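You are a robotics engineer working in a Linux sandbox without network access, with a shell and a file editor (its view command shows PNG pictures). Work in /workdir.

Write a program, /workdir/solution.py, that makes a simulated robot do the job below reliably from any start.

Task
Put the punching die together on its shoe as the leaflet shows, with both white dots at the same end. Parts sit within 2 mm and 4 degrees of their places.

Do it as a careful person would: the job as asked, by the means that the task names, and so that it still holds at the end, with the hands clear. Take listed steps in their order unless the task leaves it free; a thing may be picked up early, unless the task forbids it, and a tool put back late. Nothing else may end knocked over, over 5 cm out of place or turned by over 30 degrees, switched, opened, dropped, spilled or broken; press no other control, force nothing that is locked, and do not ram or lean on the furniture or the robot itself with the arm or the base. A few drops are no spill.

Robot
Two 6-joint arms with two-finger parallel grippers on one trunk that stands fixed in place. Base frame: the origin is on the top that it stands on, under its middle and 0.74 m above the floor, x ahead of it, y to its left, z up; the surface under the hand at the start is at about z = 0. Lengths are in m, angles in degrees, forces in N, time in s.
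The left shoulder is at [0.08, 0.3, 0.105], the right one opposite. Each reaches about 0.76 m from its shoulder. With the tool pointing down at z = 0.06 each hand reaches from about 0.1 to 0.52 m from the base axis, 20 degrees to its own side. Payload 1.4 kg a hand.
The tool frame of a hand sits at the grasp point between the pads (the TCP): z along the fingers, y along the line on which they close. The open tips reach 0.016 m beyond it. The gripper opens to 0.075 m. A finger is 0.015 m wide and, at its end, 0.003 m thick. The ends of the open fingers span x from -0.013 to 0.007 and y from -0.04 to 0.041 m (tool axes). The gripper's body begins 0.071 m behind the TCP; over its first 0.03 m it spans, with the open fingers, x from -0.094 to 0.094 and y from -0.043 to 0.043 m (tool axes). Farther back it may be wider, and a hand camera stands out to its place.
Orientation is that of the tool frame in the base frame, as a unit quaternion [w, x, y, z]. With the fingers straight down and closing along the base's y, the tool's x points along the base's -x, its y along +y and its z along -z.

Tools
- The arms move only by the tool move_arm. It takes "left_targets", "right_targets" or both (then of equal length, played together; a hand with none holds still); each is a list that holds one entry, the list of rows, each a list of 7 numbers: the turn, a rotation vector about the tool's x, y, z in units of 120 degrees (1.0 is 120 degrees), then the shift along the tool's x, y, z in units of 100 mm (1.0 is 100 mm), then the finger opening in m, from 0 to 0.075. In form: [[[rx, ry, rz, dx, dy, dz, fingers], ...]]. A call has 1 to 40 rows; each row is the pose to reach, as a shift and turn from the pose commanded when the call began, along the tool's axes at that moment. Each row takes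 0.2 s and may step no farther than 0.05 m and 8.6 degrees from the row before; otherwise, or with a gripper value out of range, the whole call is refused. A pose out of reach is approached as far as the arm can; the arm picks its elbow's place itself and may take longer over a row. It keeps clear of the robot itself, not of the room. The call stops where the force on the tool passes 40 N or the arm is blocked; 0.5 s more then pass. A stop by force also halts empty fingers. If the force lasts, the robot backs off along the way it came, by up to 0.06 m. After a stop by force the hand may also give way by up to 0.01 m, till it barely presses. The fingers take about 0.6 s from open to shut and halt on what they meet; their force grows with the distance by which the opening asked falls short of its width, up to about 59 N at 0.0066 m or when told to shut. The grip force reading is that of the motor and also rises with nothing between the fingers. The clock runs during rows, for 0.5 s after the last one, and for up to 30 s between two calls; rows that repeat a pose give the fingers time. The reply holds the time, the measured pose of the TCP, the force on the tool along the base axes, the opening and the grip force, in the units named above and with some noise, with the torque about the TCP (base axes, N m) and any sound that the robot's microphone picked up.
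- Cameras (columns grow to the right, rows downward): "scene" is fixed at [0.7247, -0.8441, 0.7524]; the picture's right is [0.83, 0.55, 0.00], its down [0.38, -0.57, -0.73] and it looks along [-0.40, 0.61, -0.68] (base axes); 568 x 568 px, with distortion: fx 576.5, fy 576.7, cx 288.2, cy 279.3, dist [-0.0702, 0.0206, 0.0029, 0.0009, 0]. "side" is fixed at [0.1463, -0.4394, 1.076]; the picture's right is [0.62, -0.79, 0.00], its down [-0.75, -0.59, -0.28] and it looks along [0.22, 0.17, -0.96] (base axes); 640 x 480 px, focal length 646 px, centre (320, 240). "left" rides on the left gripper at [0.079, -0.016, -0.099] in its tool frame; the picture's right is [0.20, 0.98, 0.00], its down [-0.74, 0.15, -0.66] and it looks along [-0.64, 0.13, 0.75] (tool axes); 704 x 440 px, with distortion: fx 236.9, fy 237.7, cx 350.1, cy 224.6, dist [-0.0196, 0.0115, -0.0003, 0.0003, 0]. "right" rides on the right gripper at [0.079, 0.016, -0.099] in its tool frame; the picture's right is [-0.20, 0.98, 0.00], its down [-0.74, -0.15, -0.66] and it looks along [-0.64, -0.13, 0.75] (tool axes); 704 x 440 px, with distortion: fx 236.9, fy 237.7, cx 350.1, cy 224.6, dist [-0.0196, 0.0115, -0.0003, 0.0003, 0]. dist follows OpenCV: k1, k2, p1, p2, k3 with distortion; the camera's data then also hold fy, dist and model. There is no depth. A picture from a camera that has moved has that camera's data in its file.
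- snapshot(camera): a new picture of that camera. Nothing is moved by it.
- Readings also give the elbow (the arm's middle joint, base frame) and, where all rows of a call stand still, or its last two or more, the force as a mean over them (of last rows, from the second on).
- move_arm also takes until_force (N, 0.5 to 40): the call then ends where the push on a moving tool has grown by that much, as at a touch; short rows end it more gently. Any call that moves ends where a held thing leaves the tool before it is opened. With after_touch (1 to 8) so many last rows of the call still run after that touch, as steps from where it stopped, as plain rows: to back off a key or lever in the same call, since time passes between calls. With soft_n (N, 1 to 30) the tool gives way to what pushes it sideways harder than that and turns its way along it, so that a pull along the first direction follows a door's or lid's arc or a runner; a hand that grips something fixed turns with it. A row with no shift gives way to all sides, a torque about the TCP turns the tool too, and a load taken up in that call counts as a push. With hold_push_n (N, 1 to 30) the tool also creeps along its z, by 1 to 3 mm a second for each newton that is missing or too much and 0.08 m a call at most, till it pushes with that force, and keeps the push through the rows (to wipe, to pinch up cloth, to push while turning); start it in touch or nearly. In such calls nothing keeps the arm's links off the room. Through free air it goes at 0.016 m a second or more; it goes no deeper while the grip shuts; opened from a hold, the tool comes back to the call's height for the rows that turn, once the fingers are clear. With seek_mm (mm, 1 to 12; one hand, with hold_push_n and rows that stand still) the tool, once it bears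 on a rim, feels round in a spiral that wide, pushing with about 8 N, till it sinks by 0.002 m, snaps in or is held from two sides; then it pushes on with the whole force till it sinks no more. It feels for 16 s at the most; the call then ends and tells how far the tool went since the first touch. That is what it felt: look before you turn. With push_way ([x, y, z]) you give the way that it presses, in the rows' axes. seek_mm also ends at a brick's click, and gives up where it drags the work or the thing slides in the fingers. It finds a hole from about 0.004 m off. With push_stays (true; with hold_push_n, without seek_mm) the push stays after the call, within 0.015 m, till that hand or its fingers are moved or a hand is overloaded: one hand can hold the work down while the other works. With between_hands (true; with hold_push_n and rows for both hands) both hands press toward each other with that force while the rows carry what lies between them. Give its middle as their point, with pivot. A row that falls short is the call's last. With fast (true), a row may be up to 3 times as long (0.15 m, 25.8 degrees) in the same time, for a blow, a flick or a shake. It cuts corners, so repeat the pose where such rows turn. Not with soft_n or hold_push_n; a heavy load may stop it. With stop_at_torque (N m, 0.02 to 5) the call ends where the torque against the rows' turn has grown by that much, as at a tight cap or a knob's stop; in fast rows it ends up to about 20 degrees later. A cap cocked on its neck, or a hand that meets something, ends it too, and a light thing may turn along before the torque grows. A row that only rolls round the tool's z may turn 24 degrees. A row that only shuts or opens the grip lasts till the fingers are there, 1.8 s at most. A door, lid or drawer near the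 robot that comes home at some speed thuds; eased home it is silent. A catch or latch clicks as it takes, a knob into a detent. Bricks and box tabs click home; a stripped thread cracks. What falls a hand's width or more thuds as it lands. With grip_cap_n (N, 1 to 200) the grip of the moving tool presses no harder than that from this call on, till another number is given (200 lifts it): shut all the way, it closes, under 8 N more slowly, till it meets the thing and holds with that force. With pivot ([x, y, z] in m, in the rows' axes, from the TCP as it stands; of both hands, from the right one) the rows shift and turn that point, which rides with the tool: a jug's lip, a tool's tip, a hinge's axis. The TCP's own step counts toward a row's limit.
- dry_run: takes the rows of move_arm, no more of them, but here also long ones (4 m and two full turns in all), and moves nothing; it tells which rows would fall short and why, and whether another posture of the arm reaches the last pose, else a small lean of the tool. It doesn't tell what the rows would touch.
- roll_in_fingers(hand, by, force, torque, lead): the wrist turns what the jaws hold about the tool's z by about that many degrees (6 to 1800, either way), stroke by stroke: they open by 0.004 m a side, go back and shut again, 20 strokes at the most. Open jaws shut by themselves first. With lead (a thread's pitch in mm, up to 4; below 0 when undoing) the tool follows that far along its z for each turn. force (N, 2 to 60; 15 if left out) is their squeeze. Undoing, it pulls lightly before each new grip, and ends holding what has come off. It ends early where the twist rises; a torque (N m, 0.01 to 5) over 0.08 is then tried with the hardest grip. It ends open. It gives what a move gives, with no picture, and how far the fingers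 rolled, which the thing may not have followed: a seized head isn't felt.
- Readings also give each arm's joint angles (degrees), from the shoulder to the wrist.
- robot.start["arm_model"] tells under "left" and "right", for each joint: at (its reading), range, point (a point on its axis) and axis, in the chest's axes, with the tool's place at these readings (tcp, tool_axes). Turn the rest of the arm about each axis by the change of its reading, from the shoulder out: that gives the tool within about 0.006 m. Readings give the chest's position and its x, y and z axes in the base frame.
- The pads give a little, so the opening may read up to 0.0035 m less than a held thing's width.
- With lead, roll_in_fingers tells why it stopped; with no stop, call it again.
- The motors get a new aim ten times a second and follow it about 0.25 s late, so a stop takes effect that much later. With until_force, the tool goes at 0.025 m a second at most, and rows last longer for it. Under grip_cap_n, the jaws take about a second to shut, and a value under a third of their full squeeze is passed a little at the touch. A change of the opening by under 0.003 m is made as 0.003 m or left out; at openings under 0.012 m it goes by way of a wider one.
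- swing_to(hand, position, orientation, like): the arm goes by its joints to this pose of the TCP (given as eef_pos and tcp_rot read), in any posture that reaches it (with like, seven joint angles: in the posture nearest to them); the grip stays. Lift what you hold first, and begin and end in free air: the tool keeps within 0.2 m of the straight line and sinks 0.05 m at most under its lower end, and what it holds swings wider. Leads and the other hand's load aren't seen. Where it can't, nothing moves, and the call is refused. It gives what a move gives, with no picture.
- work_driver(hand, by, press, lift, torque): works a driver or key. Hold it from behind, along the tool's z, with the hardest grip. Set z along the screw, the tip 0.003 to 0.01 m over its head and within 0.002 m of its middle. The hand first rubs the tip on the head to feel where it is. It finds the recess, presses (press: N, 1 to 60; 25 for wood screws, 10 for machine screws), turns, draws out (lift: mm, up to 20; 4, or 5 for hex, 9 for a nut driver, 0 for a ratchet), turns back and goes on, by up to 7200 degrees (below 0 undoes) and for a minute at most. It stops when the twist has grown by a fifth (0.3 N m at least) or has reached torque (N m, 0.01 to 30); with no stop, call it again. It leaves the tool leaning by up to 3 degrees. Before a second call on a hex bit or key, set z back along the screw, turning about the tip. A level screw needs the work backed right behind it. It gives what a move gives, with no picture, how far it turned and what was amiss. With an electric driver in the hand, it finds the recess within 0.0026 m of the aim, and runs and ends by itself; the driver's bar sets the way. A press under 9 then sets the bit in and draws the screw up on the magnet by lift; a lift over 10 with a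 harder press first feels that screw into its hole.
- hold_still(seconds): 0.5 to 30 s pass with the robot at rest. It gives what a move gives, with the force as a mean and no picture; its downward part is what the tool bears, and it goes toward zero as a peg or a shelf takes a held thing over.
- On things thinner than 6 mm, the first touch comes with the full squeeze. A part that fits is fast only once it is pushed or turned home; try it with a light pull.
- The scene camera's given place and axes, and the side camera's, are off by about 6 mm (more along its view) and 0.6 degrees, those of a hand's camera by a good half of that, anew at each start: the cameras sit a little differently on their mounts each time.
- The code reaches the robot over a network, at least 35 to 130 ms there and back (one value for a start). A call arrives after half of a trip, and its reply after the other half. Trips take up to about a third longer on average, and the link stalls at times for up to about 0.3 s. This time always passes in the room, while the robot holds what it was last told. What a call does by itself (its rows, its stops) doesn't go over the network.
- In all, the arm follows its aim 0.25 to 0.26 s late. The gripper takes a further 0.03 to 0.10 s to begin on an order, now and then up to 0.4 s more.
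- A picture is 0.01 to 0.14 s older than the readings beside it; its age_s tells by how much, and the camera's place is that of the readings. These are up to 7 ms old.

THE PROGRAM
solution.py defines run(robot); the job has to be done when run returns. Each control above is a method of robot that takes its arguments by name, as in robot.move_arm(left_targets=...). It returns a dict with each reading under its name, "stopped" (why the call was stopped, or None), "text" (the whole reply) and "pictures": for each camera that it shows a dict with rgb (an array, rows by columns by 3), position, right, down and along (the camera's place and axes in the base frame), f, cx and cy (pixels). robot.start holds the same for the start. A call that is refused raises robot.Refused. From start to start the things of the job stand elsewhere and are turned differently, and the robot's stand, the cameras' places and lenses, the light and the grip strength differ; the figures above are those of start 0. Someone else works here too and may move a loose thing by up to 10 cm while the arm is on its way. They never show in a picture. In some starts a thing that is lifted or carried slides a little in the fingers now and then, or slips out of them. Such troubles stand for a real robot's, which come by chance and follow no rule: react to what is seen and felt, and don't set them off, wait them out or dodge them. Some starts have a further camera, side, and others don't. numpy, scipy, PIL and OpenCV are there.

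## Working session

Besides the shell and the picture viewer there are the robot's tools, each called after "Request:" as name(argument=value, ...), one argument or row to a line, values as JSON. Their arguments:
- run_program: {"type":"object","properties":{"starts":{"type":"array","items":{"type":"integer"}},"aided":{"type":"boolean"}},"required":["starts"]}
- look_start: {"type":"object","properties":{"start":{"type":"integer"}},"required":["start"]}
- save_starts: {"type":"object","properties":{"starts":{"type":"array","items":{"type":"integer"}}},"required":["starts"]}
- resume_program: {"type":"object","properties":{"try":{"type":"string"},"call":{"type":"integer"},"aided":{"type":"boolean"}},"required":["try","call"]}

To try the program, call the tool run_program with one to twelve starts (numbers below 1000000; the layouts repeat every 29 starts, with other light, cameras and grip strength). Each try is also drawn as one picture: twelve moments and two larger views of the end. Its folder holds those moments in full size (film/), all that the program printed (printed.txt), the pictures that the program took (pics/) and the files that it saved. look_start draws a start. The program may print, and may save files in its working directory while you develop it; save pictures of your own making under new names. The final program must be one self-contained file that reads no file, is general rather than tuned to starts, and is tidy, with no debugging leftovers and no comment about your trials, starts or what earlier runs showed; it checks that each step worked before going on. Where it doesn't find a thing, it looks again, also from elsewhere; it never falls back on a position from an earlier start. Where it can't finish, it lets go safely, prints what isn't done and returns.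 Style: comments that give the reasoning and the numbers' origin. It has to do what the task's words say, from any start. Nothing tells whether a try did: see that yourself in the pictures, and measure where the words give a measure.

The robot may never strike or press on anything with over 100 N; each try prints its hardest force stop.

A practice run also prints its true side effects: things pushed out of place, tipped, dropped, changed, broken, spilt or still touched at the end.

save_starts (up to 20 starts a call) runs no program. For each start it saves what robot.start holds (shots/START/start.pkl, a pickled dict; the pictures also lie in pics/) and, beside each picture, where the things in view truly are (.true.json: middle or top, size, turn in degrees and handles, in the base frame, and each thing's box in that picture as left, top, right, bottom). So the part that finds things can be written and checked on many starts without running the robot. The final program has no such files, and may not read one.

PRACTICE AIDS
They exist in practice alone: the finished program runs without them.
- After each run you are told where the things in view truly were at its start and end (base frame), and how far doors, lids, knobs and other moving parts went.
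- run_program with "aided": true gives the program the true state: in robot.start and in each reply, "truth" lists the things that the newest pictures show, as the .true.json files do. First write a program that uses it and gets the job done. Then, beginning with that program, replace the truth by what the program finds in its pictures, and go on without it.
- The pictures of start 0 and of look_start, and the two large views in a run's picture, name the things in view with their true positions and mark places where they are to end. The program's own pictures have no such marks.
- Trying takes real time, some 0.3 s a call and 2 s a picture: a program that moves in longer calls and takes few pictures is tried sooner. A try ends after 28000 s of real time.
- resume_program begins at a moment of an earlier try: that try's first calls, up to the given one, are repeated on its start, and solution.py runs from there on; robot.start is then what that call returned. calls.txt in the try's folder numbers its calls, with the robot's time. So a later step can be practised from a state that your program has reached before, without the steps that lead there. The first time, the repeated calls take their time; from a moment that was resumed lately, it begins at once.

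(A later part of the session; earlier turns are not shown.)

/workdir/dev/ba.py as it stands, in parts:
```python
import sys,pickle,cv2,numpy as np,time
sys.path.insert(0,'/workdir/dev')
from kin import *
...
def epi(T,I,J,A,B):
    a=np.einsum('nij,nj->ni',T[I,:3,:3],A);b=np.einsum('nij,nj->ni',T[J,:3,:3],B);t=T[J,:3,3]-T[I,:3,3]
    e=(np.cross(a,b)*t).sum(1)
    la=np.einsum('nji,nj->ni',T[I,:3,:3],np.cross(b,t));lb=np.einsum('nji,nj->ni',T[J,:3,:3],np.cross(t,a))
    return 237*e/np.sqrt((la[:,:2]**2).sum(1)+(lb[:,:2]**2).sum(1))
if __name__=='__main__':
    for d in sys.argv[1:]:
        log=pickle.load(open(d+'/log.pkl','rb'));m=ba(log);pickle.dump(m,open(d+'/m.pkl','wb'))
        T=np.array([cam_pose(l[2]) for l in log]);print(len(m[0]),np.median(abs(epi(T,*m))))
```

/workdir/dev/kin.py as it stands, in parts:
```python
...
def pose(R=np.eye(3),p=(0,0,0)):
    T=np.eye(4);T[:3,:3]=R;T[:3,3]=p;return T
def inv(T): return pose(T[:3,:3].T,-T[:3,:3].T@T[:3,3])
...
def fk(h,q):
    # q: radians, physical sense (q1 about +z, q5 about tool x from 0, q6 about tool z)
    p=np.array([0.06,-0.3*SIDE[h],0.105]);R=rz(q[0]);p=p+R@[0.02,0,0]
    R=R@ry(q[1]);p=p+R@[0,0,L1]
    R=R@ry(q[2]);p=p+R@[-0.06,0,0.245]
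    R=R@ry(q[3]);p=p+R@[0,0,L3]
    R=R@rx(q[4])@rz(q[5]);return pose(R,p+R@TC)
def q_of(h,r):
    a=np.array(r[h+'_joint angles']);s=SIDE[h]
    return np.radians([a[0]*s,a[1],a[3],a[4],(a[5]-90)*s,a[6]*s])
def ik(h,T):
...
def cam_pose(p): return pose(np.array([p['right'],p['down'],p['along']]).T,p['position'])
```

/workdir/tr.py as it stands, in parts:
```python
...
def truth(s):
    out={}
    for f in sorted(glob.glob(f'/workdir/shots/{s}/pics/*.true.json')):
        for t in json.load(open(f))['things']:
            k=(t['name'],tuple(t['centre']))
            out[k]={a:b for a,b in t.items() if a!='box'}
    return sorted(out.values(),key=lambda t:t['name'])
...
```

View /workdir/v/a.png

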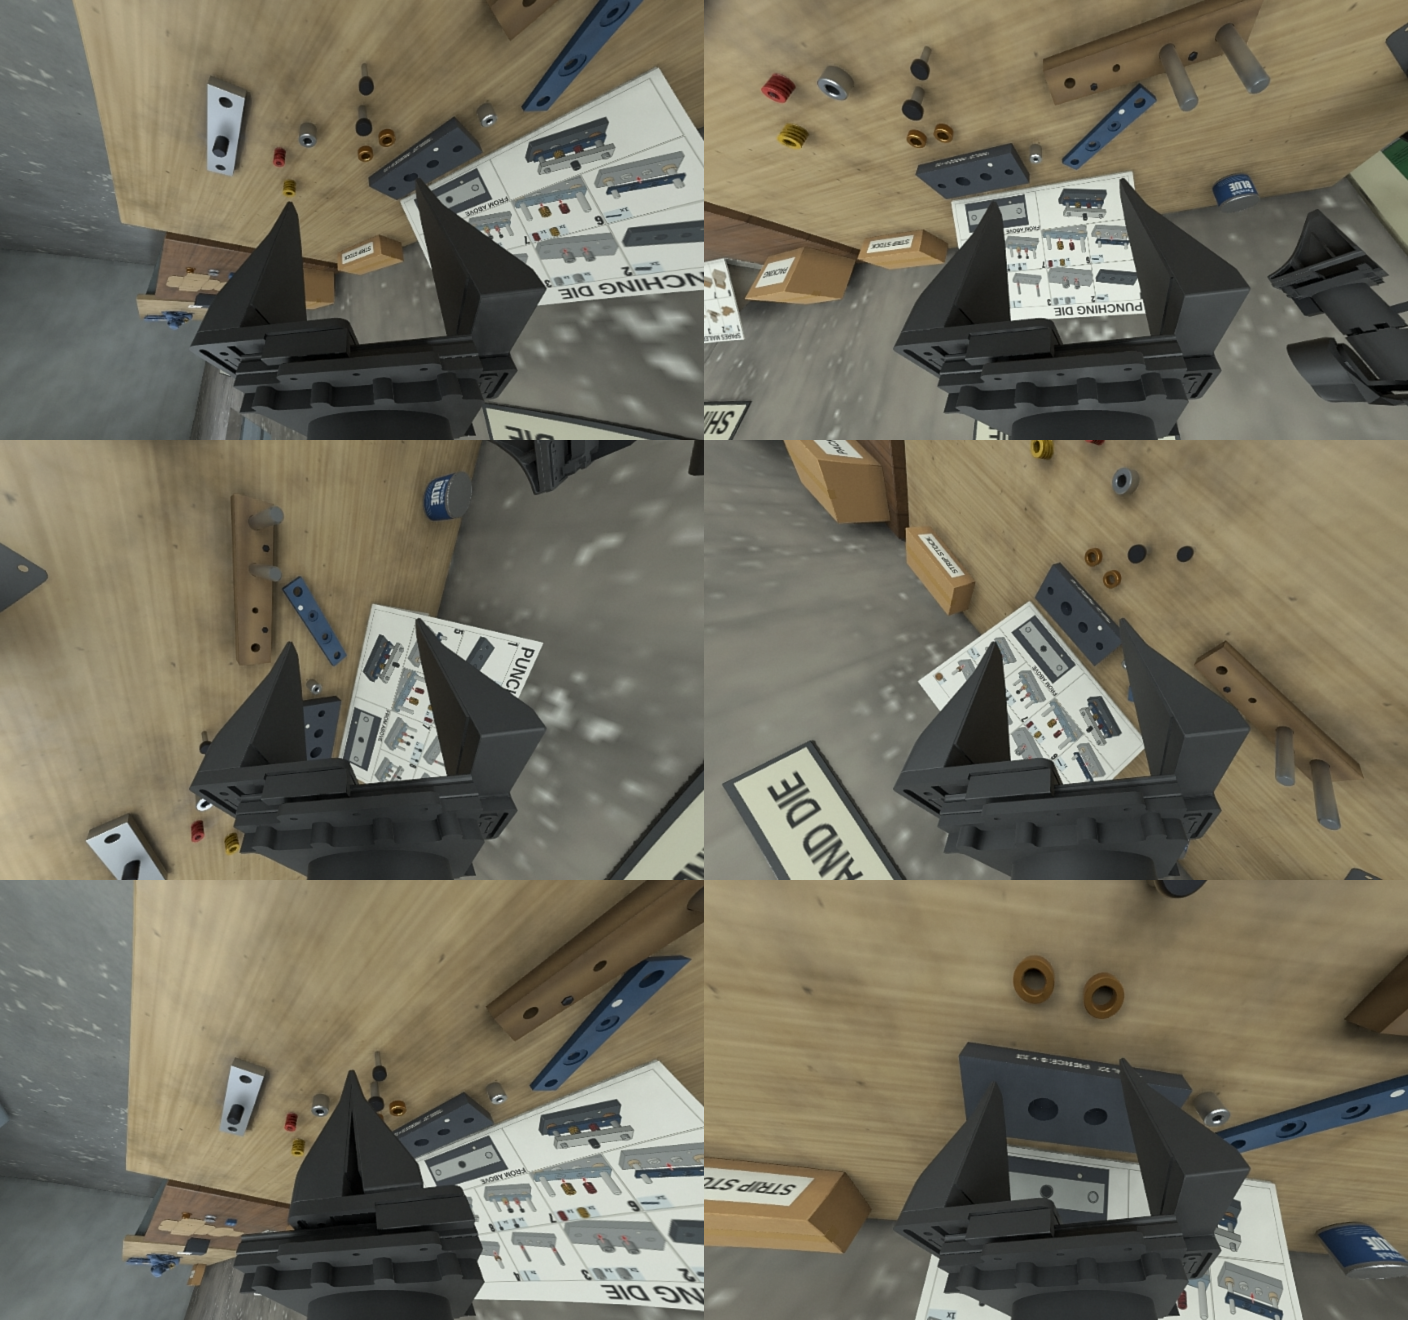

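View /workdir/v/b.png

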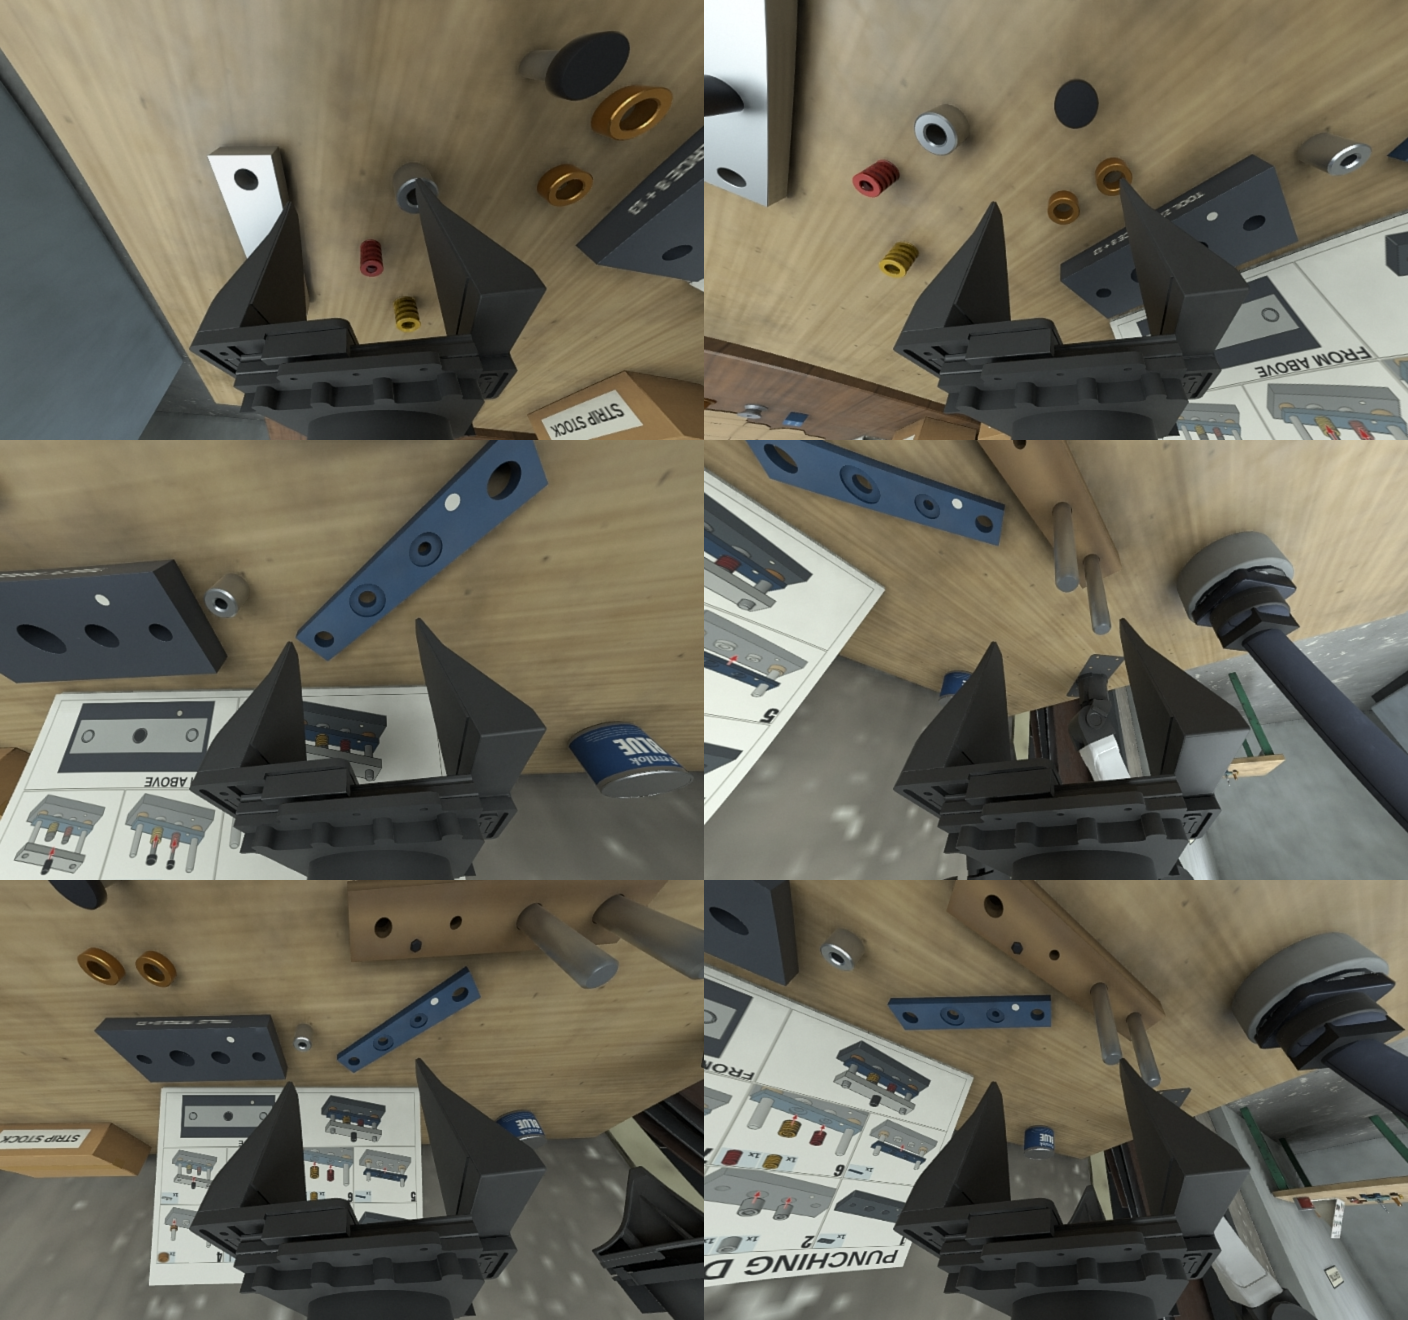

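```bash
cd /workdir; cat > dev/vis0.py <<'E'
import sys,pickle,cv2,numpy as np,time
sys.path.insert(0,'/workdir/dev')
from kin import *
np.set_printoptions(precision=2,suppress=True,linewidth=200)
def twist(x): return pose(Rot.from_rotvec(x[:3]).as_matrix(),x[3:])
def untwist(T): return np.r_[Rot.from_matrix(T[:3,:3]).as_rotvec(),T[:3,3]]
class Pic:
    def __init__(s,p):
        s.p=p;s.rgb=p['rgb'];s.f=np.array([p['f'],p.get('fy',p['f'])]);s.c=np.array([p['cx'],p['cy']])-0.5
        s.d=np.array(p.get('dist',np.zeros(5)),float);s.T=cam_pose(p)
        U,_,V=np.linalg.svd(s.T[:3,:3]);s.T[:3,:3]=U@V;s.T0=s.T.copy()
        s.img=s.rgb.astype(np.float32)
    def proj(s,X,T=None):
        T=s.T if T is None else T
        x=(X-T[:3,3])@T[:3,:3];z=np.maximum(x[...,2],1e-3);a=x[...,0]/z;b=x[...,1]/z;r=a*a+b*b;k1,k2,p1,p2,k3=s.d
        r=np.minimum(r,4);g=1+r*(k1+r*(k2+r*k3))
        return np.stack([a*g+2*p1*a*b+p2*(r+2*a*a),b*g+p1*(r+2*b*b)+2*p2*a*b],-1)*s.f+s.c
    def rays(s,uv):
        K=np.array([[s.f[0],0,s.c[0]],[0,s.f[1],s.c[1]],[0,0,1]])
        n=cv2.undistortPoints(np.asarray(uv,float).reshape(-1,1,2),K,s.d)[:,0];return np.c_[n,np.ones(len(n))]
    def onplane(s,uv,z=0):
        d=s.rays(uv)@s.T[:3,:3].T;return s.T[:3,3]+d*((z-s.T[2,3])/d[:,2])[:,None]
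    def sample(s,uv,img=None):
        uv=uv.astype(np.float32);return cv2.remap(s.img if img is None else img,uv[...,0],uv[...,1],cv2.INTER_LINEAR)
def wood(p):
    l=np.log(cv2.GaussianBlur(p.img,(0,0),1)+4);a=l[...,0]-l[...,1];b=l[...,1]-l[...,2]
    m=(a>.05)&(a<.4)&(b>.15)&(b<.7)
    ma,mb=np.median(a[m]),np.median(b[m])
    return ((abs(a-ma)<.05)&(abs(b-mb)<.11)).astype(np.uint8)
sift=cv2.SIFT_create(1500,contrastThreshold=0.01,edgeThreshold=12)
def feats(p):
    h=p.T[2,3];res=max(h/300,.0006);c=p.T[:3,3]+p.T[:3,2]*[1,1,0]*h*1.0
    n=330;g=np.arange(-n,n)*res
    X=np.stack(np.broadcast_arrays(c[0]+g[:,None],c[1]+g[None],0.),-1);uv=p.proj(X)
    m=p.sample(uv,wood(p).astype(np.float32))>.99
    m&=np.linalg.norm(X-p.T[:3,3],axis=-1)<2.4*h
    g_=np.log(p.sample(uv,p.img.mean(2))+4);mf=m.astype(np.float32)
    hp=(g_-cv2.GaussianBlur(g_*mf,(0,0),12)/(cv2.GaussianBlur(mf,(0,0),12)+1e-6))*mf
    im=np.clip(128+hp*700,0,255).astype(np.uint8)
    k=sift.detect(im,cv2.erode(m.astype(np.uint8),np.ones((11,11))))
    k=list({(round(x.pt[0],1),round(x.pt[1],1)):x for x in k if x.size<14}.values())
    for x in k: x.angle=0
    k,d=sift.compute(im,k)
    if d is None: p.F=None;return im
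    pt=np.array([x.pt for x in k])-.25;P=np.c_[c[0]+(pt[:,1]-n)*res,c[1]+(pt[:,0]-n)*res,np.zeros(len(pt))]
    p.F=(P,np.sqrt(d/d.sum(1,keepdims=True)),p.rays(p.proj(P)),res);return im
def match(a,b):
    if a.F is None or b.F is None: return
    s=a.F[1]@b.F[1].T;dist=np.linalg.norm(a.F[0][:,None,:2]-b.F[0][None,:,:2],axis=2);s[dist>.07]=0
    j=s.argmax(1);o=np.partition(s,-2,1)
    ok=((1-o[:,-1])<.7*(1-o[:,-2]))&(s.argmax(0)[j]==np.arange(len(j)))&(o[:,-1]>.85)
    i=np.nonzero(ok)[0];j=j[i]
    if len(i)<10: return
    H,m=cv2.findHomography(a.F[0][i,:2],b.F[0][j,:2],cv2.RANSAC,1.5*max(a.F[3],b.F[3]))
    if m is None or m.sum()<10: return
    m=m[:,0]>0;return a.F[2][i[m]],b.F[2][j[m]]
def transfer(Ta,Tb,A,B):
    d=np.einsum('nij,nj->ni',Ta[:,:3,:3],A);P=Ta[:,:3,3]-d*(Ta[:,2,3]/d[:,2])[:,None]
    x=np.einsum('nji,nj->ni',Tb[:,:3,:3],P-Tb[:,:3,3]);return (x[:,:2]/x[:,2:]-B[:,:2])*237
def allmatch(P):
    M=[]
    for i in range(len(P)):
        for j in range(i):
            a,b=(i,j) if P[i].T[2,3]<P[j].T[2,3] else (j,i)
            m=match(P[a],P[b])
            if m: M.append((a,b)+m)
    I=np.concatenate([[m[0]]*len(m[2]) for m in M]);J=np.concatenate([[m[1]]*len(m[2]) for m in M])
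    return I,J,np.vstack([m[2] for m in M]),np.vstack([m[3] for m in M])
def normal_eq(T,m,fs):
    import scipy.sparse as sp
    I,J,A,B=m;r=transfer(T[I],T[J],A,B);n=len(r);E=[twist(e*1e-6) for e in np.eye(6)]
    Ja=np.stack([(transfer((T@e)[I],T[J],A,B)-r)*1e6 for e in E]+[(transfer(T[I],(T@e)[J],A,B)-r)*1e6 for e in E],-1)
    w=1/np.sqrt(1+(r**2).sum(1)/fs**2)/.7
    col=np.c_[6*I[:,None]+np.arange(6),6*J[:,None]+np.arange(6)]
    S=sp.csr_matrix(((Ja*w[:,None,None]).ravel(),(np.repeat(np.arange(2*n),12),np.repeat(col,2,0).ravel())),shape=(2*n,6*len(T)))
    return (S.T@S).toarray(),S.T@(r*w[:,None]).ravel(),r
def solve(model,x,sig,m,its=(10,5,2,1,.6,.6,.6,.6)):
    for fs in its:
        T=model(x);H,g,r=normal_eq(T,m,fs);Ti=np.linalg.inv(T)
        D=[]
        for e in np.eye(len(x)):
            d=Ti@model(x+e*1e-6);D.append(np.c_[d[:,2,1],d[:,0,2],d[:,1,0],d[:,:3,3]].ravel()*1e6)
        D=np.array(D).T;A=D.T@H@D+np.diag(sig**-2.)
        x=x-np.linalg.solve(A,D.T@g+x/sig**2)
    return x,np.median(np.linalg.norm(r,axis=1)),np.sqrt(np.diag(np.linalg.inv(A)))
def load(d,h):
    log=[l for l in pickle.load(open(d+'/log.pkl','rb')) if l[0]==h];P=[Pic(l[2]) for l in log]
    Q=np.array([q_of(h,l[1]) for l in log])
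    X=np.array([inv(fk(h,q))@p.T for q,p in zip(Q,P)]);Xm=pose(Rot.from_matrix(X[:,:3,:3]).mean().as_matrix(),X[:,:3,3].mean(0))
    Q=np.array([ik(h,p.T@inv(Xm)) for p in P])
    return log,P,Q,Xm
def grav(q):
    a=q[1]+q[2]+q[3];t4=np.sin(a)*.5;t3=t4+np.sin(q[1]+q[2]-A2);return np.array([t3+np.sin(q[1])*1.2,t3,t4])
if __name__=='__main__':
  for d in sys.argv[1:]:
    h='right';log,P,Q,Xm=load(d,h);t=time.time()
    ims=[feats(p) for p in P];print('feat',time.time()-t,[len(p.F[0]) for p in P][:10]);cv2.imwrite('/workdir/v/a.png',np.hstack([ims[0],ims[3]]))
    m=allmatch(P);print(len(m[0]),time.time()-t)
    def model(x): return np.array([fk(h,q+x[:6]+np.r_[0,x[12:15]*grav(q),0,0])@Xm@twist(x[6:12]) for q in Q])
    dg=np.pi/180;U=np.r_[[dg]*9,[1e-3]*3,[dg]*3]
    x,e,s=solve(model,np.zeros(15),U*np.r_[.01,[3]*5,[.5]*3,4,4,8,1,1,1],m);print(e,x/U,'\n',s/U)
    T=model(x);n=len(T)
    y,e,s=solve(lambda y:np.array([t@twist(v) for t,v in zip(T,y.reshape(-1,6))]),np.zeros(6*n),np.tile(U[6:12]*[1,1,1,3,3,3],n),m,(2,1,.6,.6,.6));print('free',e,(y.reshape(-1,6)/U[6:12]).std(0),np.median(s.reshape(-1,6)/U[6:12],0))
    Tf=np.array([t@twist(v) for t,v in zip(T,y.reshape(-1,6))])
    pickle.dump((T,Tf,x),open(d+'/cal.pkl','wb'))
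E
cd dev; time python3 vis0.py ../runs/006_start0 ../runs/006_start29 ../runs/007_start58
```

```text
feat 8.322829008102417 [883, 1105, 1036, 988, 1020, 1042, 974, 1020, 1017, 1107]
48010 46.692121744155884
1.1733668455798036 [ 0.    0.55  0.53 -0.58  1.49 -3.43  0.06  0.11 -0.16  2.97  4.43 -2.68 -0.14 -0.26  1.32] 
 [0.01 0.02 0.04 0.01 0.   0.48 0.01 0.31 0.36 1.02 0.06 0.05 0.01 0.03 0.03]
free 0.5459636842931195 [0.18 0.14 0.13 0.52 0.75 0.59] [0.03 0.1  0.08 0.55 0.44 0.52]
feat 8.419198036193848 [914, 1065, 1022, 980, 1013, 1026, 997, 1014, 1012, 1100]
65362 45.033740520477295
1.049024968400655 [  0.     0.07   0.65  -0.72   1.55  -3.7    0.06  -0.35  -0.37  -1.56   1.69 -13.55  -0.03  -0.12   1.22] 
 [0.01 0.02 0.03 0.01 0.   0.47 0.01 0.31 0.36 1.08 0.07 0.06 0.01 0.02 0.03]
free 0.4847425164275663 [0.15 0.12 0.12 0.43 0.59 0.58] [0.02 0.09 0.08 0.55 0.44 0.53]
feat 3.9051716327667236 [978, 954, 873, 967, 902, 938, 994, 957, 936, 957]
19457 12.073817729949951
0.7050570546520404 [ -0.     0.59   0.69  -1.19   1.78  -3.38  -0.16   0.21   0.18  -2.66   3.5  -10.45  -0.1    0.1    0.7 ] 
 [0.01 0.04 0.08 0.03 0.01 0.48 0.01 0.31 0.36 1.06 0.09 0.09 0.01 0.05 0.03]
free 0.41297602104511427 [0.22 0.16 0.22 0.82 1.41 0.75] [0.05 0.13 0.11 0.75 0.67 0.7 ]
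real	1m50.907s
user	3m17.834s
sys	0m2.478s
```

```bash
cd /workdir/dev; cat > an1.py <<'E'
from vis0 import *
W=260;ims=[]
for d in sys.argv[1:]:
    h='right';log,P,Q,Xm=load(d,h);T,Tf,x=pickle.load(open(d+'/cal.pkl','rb'))
    Xt=Xm@twist(x[6:12]);Qt=np.array([ik(h,t@inv(Xt)) for t in Tf]);dq=np.degrees(Qt-Q)
    Qc=np.array([ik(h,l[3]) for l in log]);lag=np.degrees(Qc-Q);mv=np.sign(np.diff(Q,axis=0,prepend=Q[:1]))
    row=[]
    for j in range(6):
        im=np.full((W,W,3),255,np.uint8);q=np.degrees(Q[:,j]);y=dq[:,j]
        for a,b,c in zip(q,y,mv[:,j]): cv2.circle(im,(int(10+(a-q.min())/np.ptp(q)*(W-20)),int(W/2-(b-y.mean())*100)),3,(0,0,255) if c>0 else (255,0,0),-1)
        cv2.putText(im,f'J{j+1} {q.min():.0f}..{q.max():.0f} m{y.mean():.2f}',(3,12),0,.45,(0,0,0));cv2.rectangle(im,(0,0),(W-1,W-1),(0,0,0));row.append(im)
    ims.append(np.hstack(row))
cv2.imwrite('/workdir/v/a.png',np.vstack(ims))
E
python3 an1.py ../runs/006_start0 ../runs/006_start29 ../runs/007_start58
```

```text
(no output)
```

View /workdir/v/a.png

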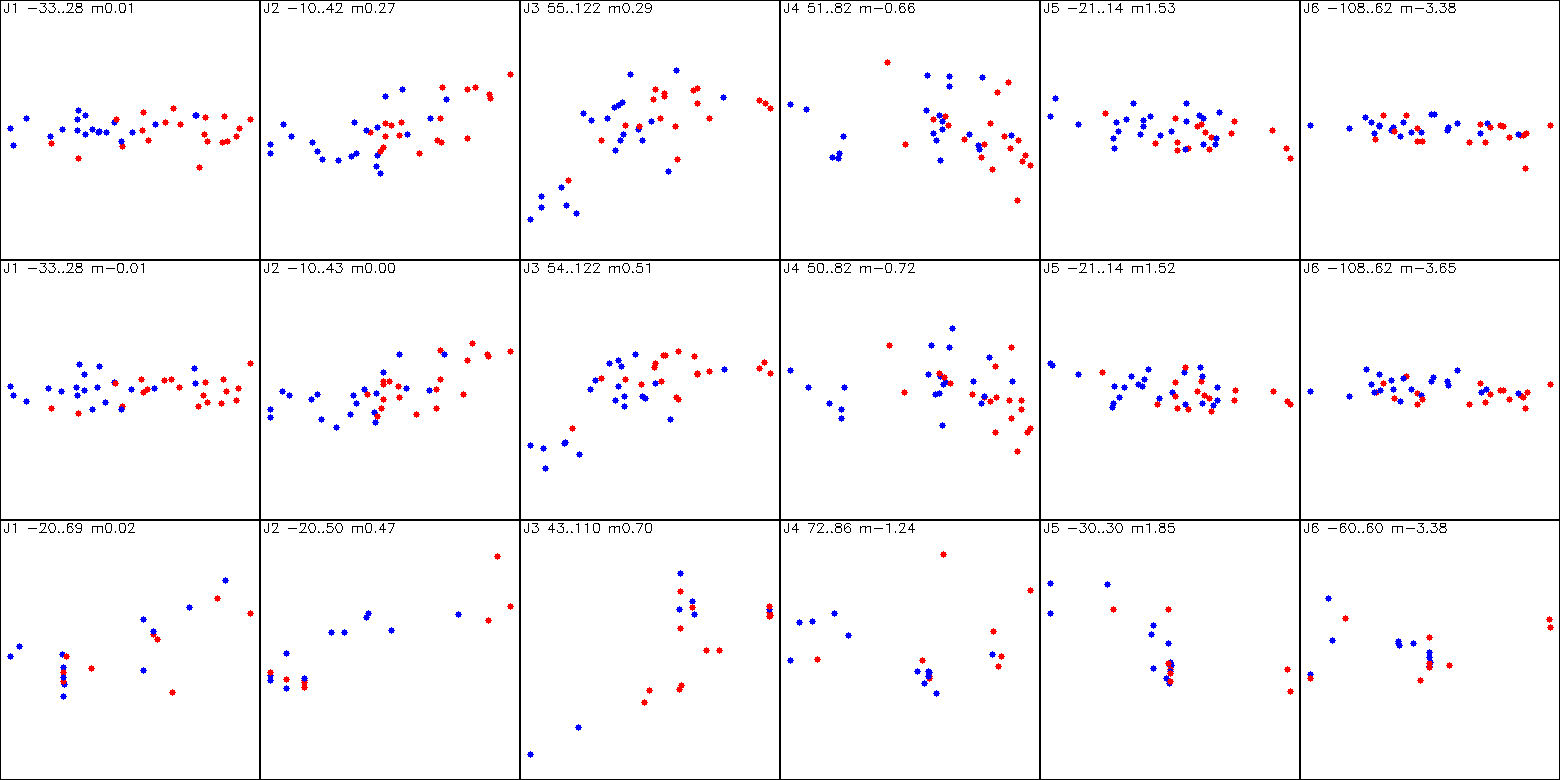

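```bash
cd /workdir/dev; cat > an2.py <<'E'
from vis0 import *
import os
def rots(ax,a):
    c,s=np.cos(a),np.sin(a);R=np.zeros(a.shape+(4,4));R[...,3,3]=1;i,j=(ax+1)%3,(ax+2)%3
    R[...,ax,ax]=1;R[...,i,i]=c;R[...,j,j]=c;R[...,j,i]=s;R[...,i,j]=-s;return R
LINK=[pose(p=p) for p in ([0,0,0],[.02,0,0],[0,0,L1],[-.06,0,.245],[0,0,L3],[0,0,0])];AX=[2,1,1,1,0,2]
def frames(h,Q,E=None):
    T=pose(p=[.06,-.3*SIDE[h],.105]);F=[]
    for j in range(6):
        T=T@LINK[j]
        if E is not None: T=T@twist(E[j])
        T=T@rots(AX[j],Q[:,j]);F.append(T)
    return F
def torques(h,Q):
    F=frames(h,Q);m=[(1,[0,0,.13],1.2),(2,[-.05,0,.13],.9),(3,[0,0,.05],.45),(4,[0,0,.02],.4),(5,[0,0,.08],.6)]
    t=np.zeros(Q.shape)
    for j in range(6):
        for k,c,w in m:
            if k>=j: t[:,j]+=(np.cross((F[k]@np.r_[c,1])[:,:3]-F[j][:,:3,3],[0,0,-9.8*w])*F[j][:,:3,AX[j]]).sum(1)
    return t
dg=np.pi/180
if __name__=='__main__':
  for d in sys.argv[1:]:
    h='right';log,P,Q,Xm=load(d,h)
    if not os.path.exists(d+'/tm.pkl'):
        [feats(p) for p in P];m=allmatch(P);pickle.dump(m,open(d+'/tm.pkl','wb'))
    m=pickle.load(open(d+'/tm.pkl','rb'));k=np.random.default_rng(0).permutation(len(m[0]))[:12000];m=[a[k] for a in m]
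    G=torques(h,Q)
    B={'off':(6,dg,np.r_[.01,[3]*5]),'mr':(3,dg,[.4]*3),'mt':(3,1e-3,[4,4,8]),'g':(6,dg,[.3]*6),'h1':(12,dg,[1]*12),'h2':(12,dg,[.5]*12),'lt':(18,1e-3,[2]*18),'lr':(18,dg,[.3]*18),'gain':(6,dg,[1]*6)}
    for use in (['g'],['g','lt'],['g','lr'],['g','gain'],['g','h1'],['g','h2'],['g','h1','h2'],['g','lt','lr'],['g','h1','h2','lt','lr']):
        use=['off','mr','mt']+use;U=np.concatenate([[B[k][1]]*B[k][0] for k in use]);S=np.concatenate([B[k][2] for k in use])*U
        def split(x):
            o={k:np.zeros(v[0]) for k,v in B.items()};i=0
            for k in use: o[k]=x[i:i+B[k][0]];i+=B[k][0]
            return o
        def model(x):
            o=split(x);q=Q+o['off']+o['g']*G+o['gain']*Q+o['h1'][:6]*np.sin(Q)+o['h1'][6:]*np.cos(Q)+o['h2'][:6]*np.sin(2*Q)+o['h2'][6:]*np.cos(2*Q)
            return frames(h,q,np.c_[o['lr'].reshape(6,3),o['lt'].reshape(6,3)])[5]@pose(p=TC)@Xm@twist(np.r_[o['mr'],o['mt']])
        x,e,s=solve(model,np.zeros(len(U)),S,m,(10,3,1,.6,.6,.6));o=split(x/U);print(use[3:],round(e,3),o[use[-1]] if len(use)<6 else '')
    print(o)
E
time python3 an2.py ../runs/006_start0 ../runs/007_start58
```

```text
['g'] 1.103 [ 0.    0.03 -0.26  0.99  2.12  0.  ]
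['g', 'lt'] 1.074 [-0.    0.   -3.56 -0.14  0.33 -3.56 -0.17  0.33  1.17 -0.33  0.33  1.95  0.27  0.33 -5.75  0.27 -1.33 -0.33]
['g', 'lr'] 1.049 [ 0.21 -0.32  0.   -0.27 -0.    0.92  0.19  0.01 -0.24  0.31  0.   -0.21  0.01 -0.34 -0.03  0.01  0.09 -0.04]
['g', 'gain'] 1.093 [ 0.   -0.58  0.11  0.57 -0.39  0.03]
['g', 'h1'] 1.053 [ 0.09 -0.01  0.04  0.7  -0.37  0.1   0.79  0.46 -0.32 -0.36 -1.14 -0.24]
['g', 'h2'] 1.043 [ 0.03 -0.77 -0.14 -0.12 -0.13  0.08  0.2   0.47 -0.   -0.27 -0.35 -0.08]
['g', 'h1', 'h2'] 1.032 
['g', 'lt', 'lr'] 1.031 
['g', 'h1', 'h2', 'lt', 'lr'] 0.991 
{'off': array([ 0.  , -0.41,  1.13, -1.05,  2.09, -3.59]), 'mr': array([ 0.  ,  0.15, -0.03]), 'mt': array([2.77, 1.12, 1.83]), 'g': array([ 0.  ,  0.07, -0.3 ,  0.68,  0.31,  0.  ]), 'h1': array([-0.85,  2.1 ,  0.93,  0.34, -1.75, -0.15,  0.56,  0.24,  0.18,  0.  , -0.38,  0.2 ]), 'h2': array([ 0.36, -1.33, -0.05,  0.08,  0.34,  0.14,  0.02,  0.52,  0.22, -0.23, -0.26, -0.12]), 'lt': array([-0.  ,  0.  , -1.56, -0.25, -0.62, -1.56, -0.15, -0.61,  0.44, -0.3 , -0.61,  2.15,  0.71, -0.6 , -6.82,  0.7 , -0.12, -0.1 ]), 'lr': array([ 0.04, -0.54,  0.  , -0.28, -0.  ,  0.01,  0.3 ,  0.01, -0.31,  0.29, -0.01,  0.07,  0.02, -0.03, -0.04,  0.02, -0.17, -0.04]), 'gain': array([0., 0., 0., 0., 0., 0.])}
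['g'] 0.689 [-0.    0.01  0.18  0.33  1.1  -0.  ]
['g', 'lt'] 0.679 [ 0.   -0.    0.79  0.63 -0.29  0.79  0.04 -0.29 -1.08 -0.09 -0.29  0.43  1.35 -0.29  1.66  1.35  0.02 -0.64]
['g', 'lr'] 0.643 [ 0.13 -0.56 -0.   -0.01  0.01  0.75  0.13 -0.01  0.32  0.09 -0.01 -0.75  0.01 -0.01  0.08  0.01  0.1  -0.03]
['g', 'gain'] 0.675 [ 0.08  0.69 -0.15  0.42 -0.61 -0.06]
['g', 'h1'] 0.665 [ 0.03  3.79 -1.41 -1.1  -0.7  -0.07 -0.19  1.72 -0.04 -0.06 -0.03  0.04]
['g', 'h2'] 0.655 [ 0.06  0.82 -0.13 -0.11 -0.15 -0.06 -0.16  0.17  0.38  0.62  0.   -0.01]
['g', 'h1', 'h2'] 0.628 
['g', 'lt', 'lr'] 0.638 
['g', 'h1', 'h2', 'lt', 'lr'] 0.58 
{'off': array([ 0.  ,  2.14,  2.69,  0.21,  1.87, -1.98]), 'mr': array([ 0.03, -0.02,  0.  ]), 'mt': array([-2.31,  2.08, -6.11]), 'g': array([ 0.  , -0.34, -0.09,  0.34,  0.  ,  0.  ]), 'h1': array([-0.52,  1.7 , -2.58, -0.08, -1.84, -0.7 ,  0.81, -0.52,  1.71,  0.59, -0.34, -2.53]), 'h2': array([ 0.2 ,  0.88, -1.05,  0.34,  0.67,  0.47, -0.56,  0.28, -0.58,  0.12, -0.28,  0.78]), 'lt': array([ 0.  , -0.  , -1.79,  3.39, -0.35, -1.79, -0.05, -0.35, -1.11, -0.27, -0.35,  2.15,  1.58, -0.36, -1.57,  1.58, -0.82, -0.62]), 'lr': array([ 0.06, -0.69,  0.  , -0.03,  0.02,  0.  ,  0.24,  0.03,  0.11, -0.02,  0.  , -0.29,  0.02, -0.04,  0.61,  0.02, -0.35, -0.02]), 'gain': array([0., 0., 0., 0., 0., 0.])}
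real	1m9.011s
user	2m2.323s
sys	0m2.281s
```

```bash
cd /workdir
cd dev; cat > an3.py <<'E'
from vis0 import *
sys.path.insert(0,'/workdir');from tr import truth
C=[]
for d in ('../runs/006_start0','../runs/006_start29','../runs/007_start58'):
    log,P,Q,Xm=load(d,'right');T,Tf,x=pickle.load(open(d+'/cal.pkl','rb'))
    for p,t in zip(P,Tf): p.T=t;C.append(p)
pickle.dump(C,open('C.pkl','wb'))
ims=[]
for t in truth(0):
    if t['name'] in('leaflet','spotting blue tin','die shoe','stripper plate'): continue
    c=np.array(t['centre']);best=[]
    if 'pillar' in t['name']: c[2]=.105
    for p in C:
        uv=p.proj(c)
        if 50<uv[0]<650 and 35<uv[1]<175 and (c-p.T[:3,3])@p.T[:3,2]>0: best.append((np.linalg.norm(c-p.T[:3,3]),uv,p))
    best.sort(key=lambda b:b[0]);dist,uv,p=best[0];k=4.5
    ims.append(cv2.warpAffine(p.rgb,np.array([[-k,0,k*uv[0]+170],[0,-k,k*uv[1]+170]]),(340,340),flags=cv2.INTER_CUBIC))
ims.append(cv2.resize(C[80+18].rgb[:200,330:530],(340,340),interpolation=cv2.INTER_CUBIC))
cv2.imwrite('/workdir/v/a.png',np.vstack([np.hstack(ims[i:i+4]) for i in(0,4,8)])[...,::-1])
E
python3 an3.py
```

```text
(no output)
```

View /workdir/v/a.png

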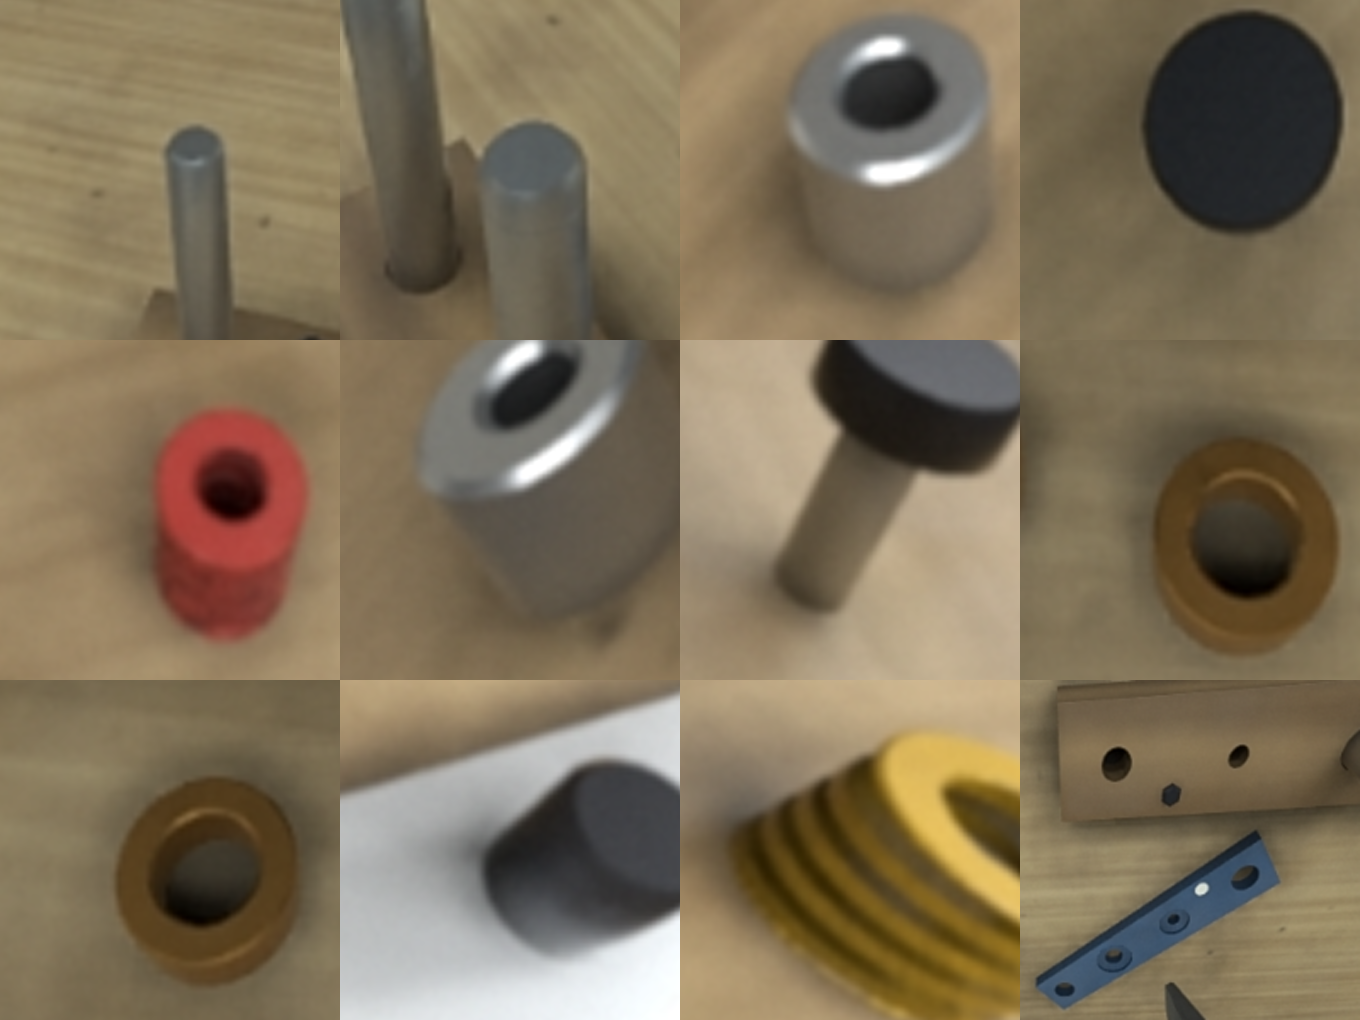

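```bash
cd /workdir/dev; cat > an4.py <<'E'
from vis0 import *
import vis0,__main__;__main__.Pic=Pic
sys.path.insert(0,'/workdir');from tr import truth
C=pickle.load(open('C.pkl','rb'));ims=[]
for t in truth(0):
    z={'die shoe':.024,'stripper plate':.011,'top plate':.016}.get(t['name'])
    if z is None: continue
    c=np.array(t['centre']);c[2]=z;best=[];R=rz(np.radians(t['yaw']))
    for p in C:
        uv=p.proj(c+np.array([[.09,0,0],[-.09,0,0],[0,0,0]])@R.T)
        if (uv>10).all() and (uv[:,0]<690).all() and ((uv[:,1]<185)|(uv[:,0]<190)|(uv[:,0]>540)).all() and (uv[:,1]<400).all(): best.append((np.linalg.norm(c-p.T[:3,3])**2/(p.T[2,3]-z),p))
    best.sort(key=lambda b:b[0]);p=best[0][1]
    w=55 if 'shoe' in t['name'] else 32
    X=np.stack(np.broadcast_arrays(np.arange(-110,110,.2)[None]/1e3,-np.arange(-w,w,.2)[:,None]/1e3,0.),-1)@R.T+c
    im=np.clip(255*(p.sample(p.proj(X))/255)**.7,0,255).astype(np.uint8)
    for x in range(-100,101,10): cv2.line(im,(550+5*x,0),(550+5*x,12),(255,0,0));cv2.line(im,(550+5*x,w*5-3),(550+5*x,w*5+3),(255,0,0))
    ims.append(im)
cv2.imwrite('/workdir/v/a.png',np.vstack(ims)[...,::-1])
E
python3 an4.py
```

```text
(no output)
```

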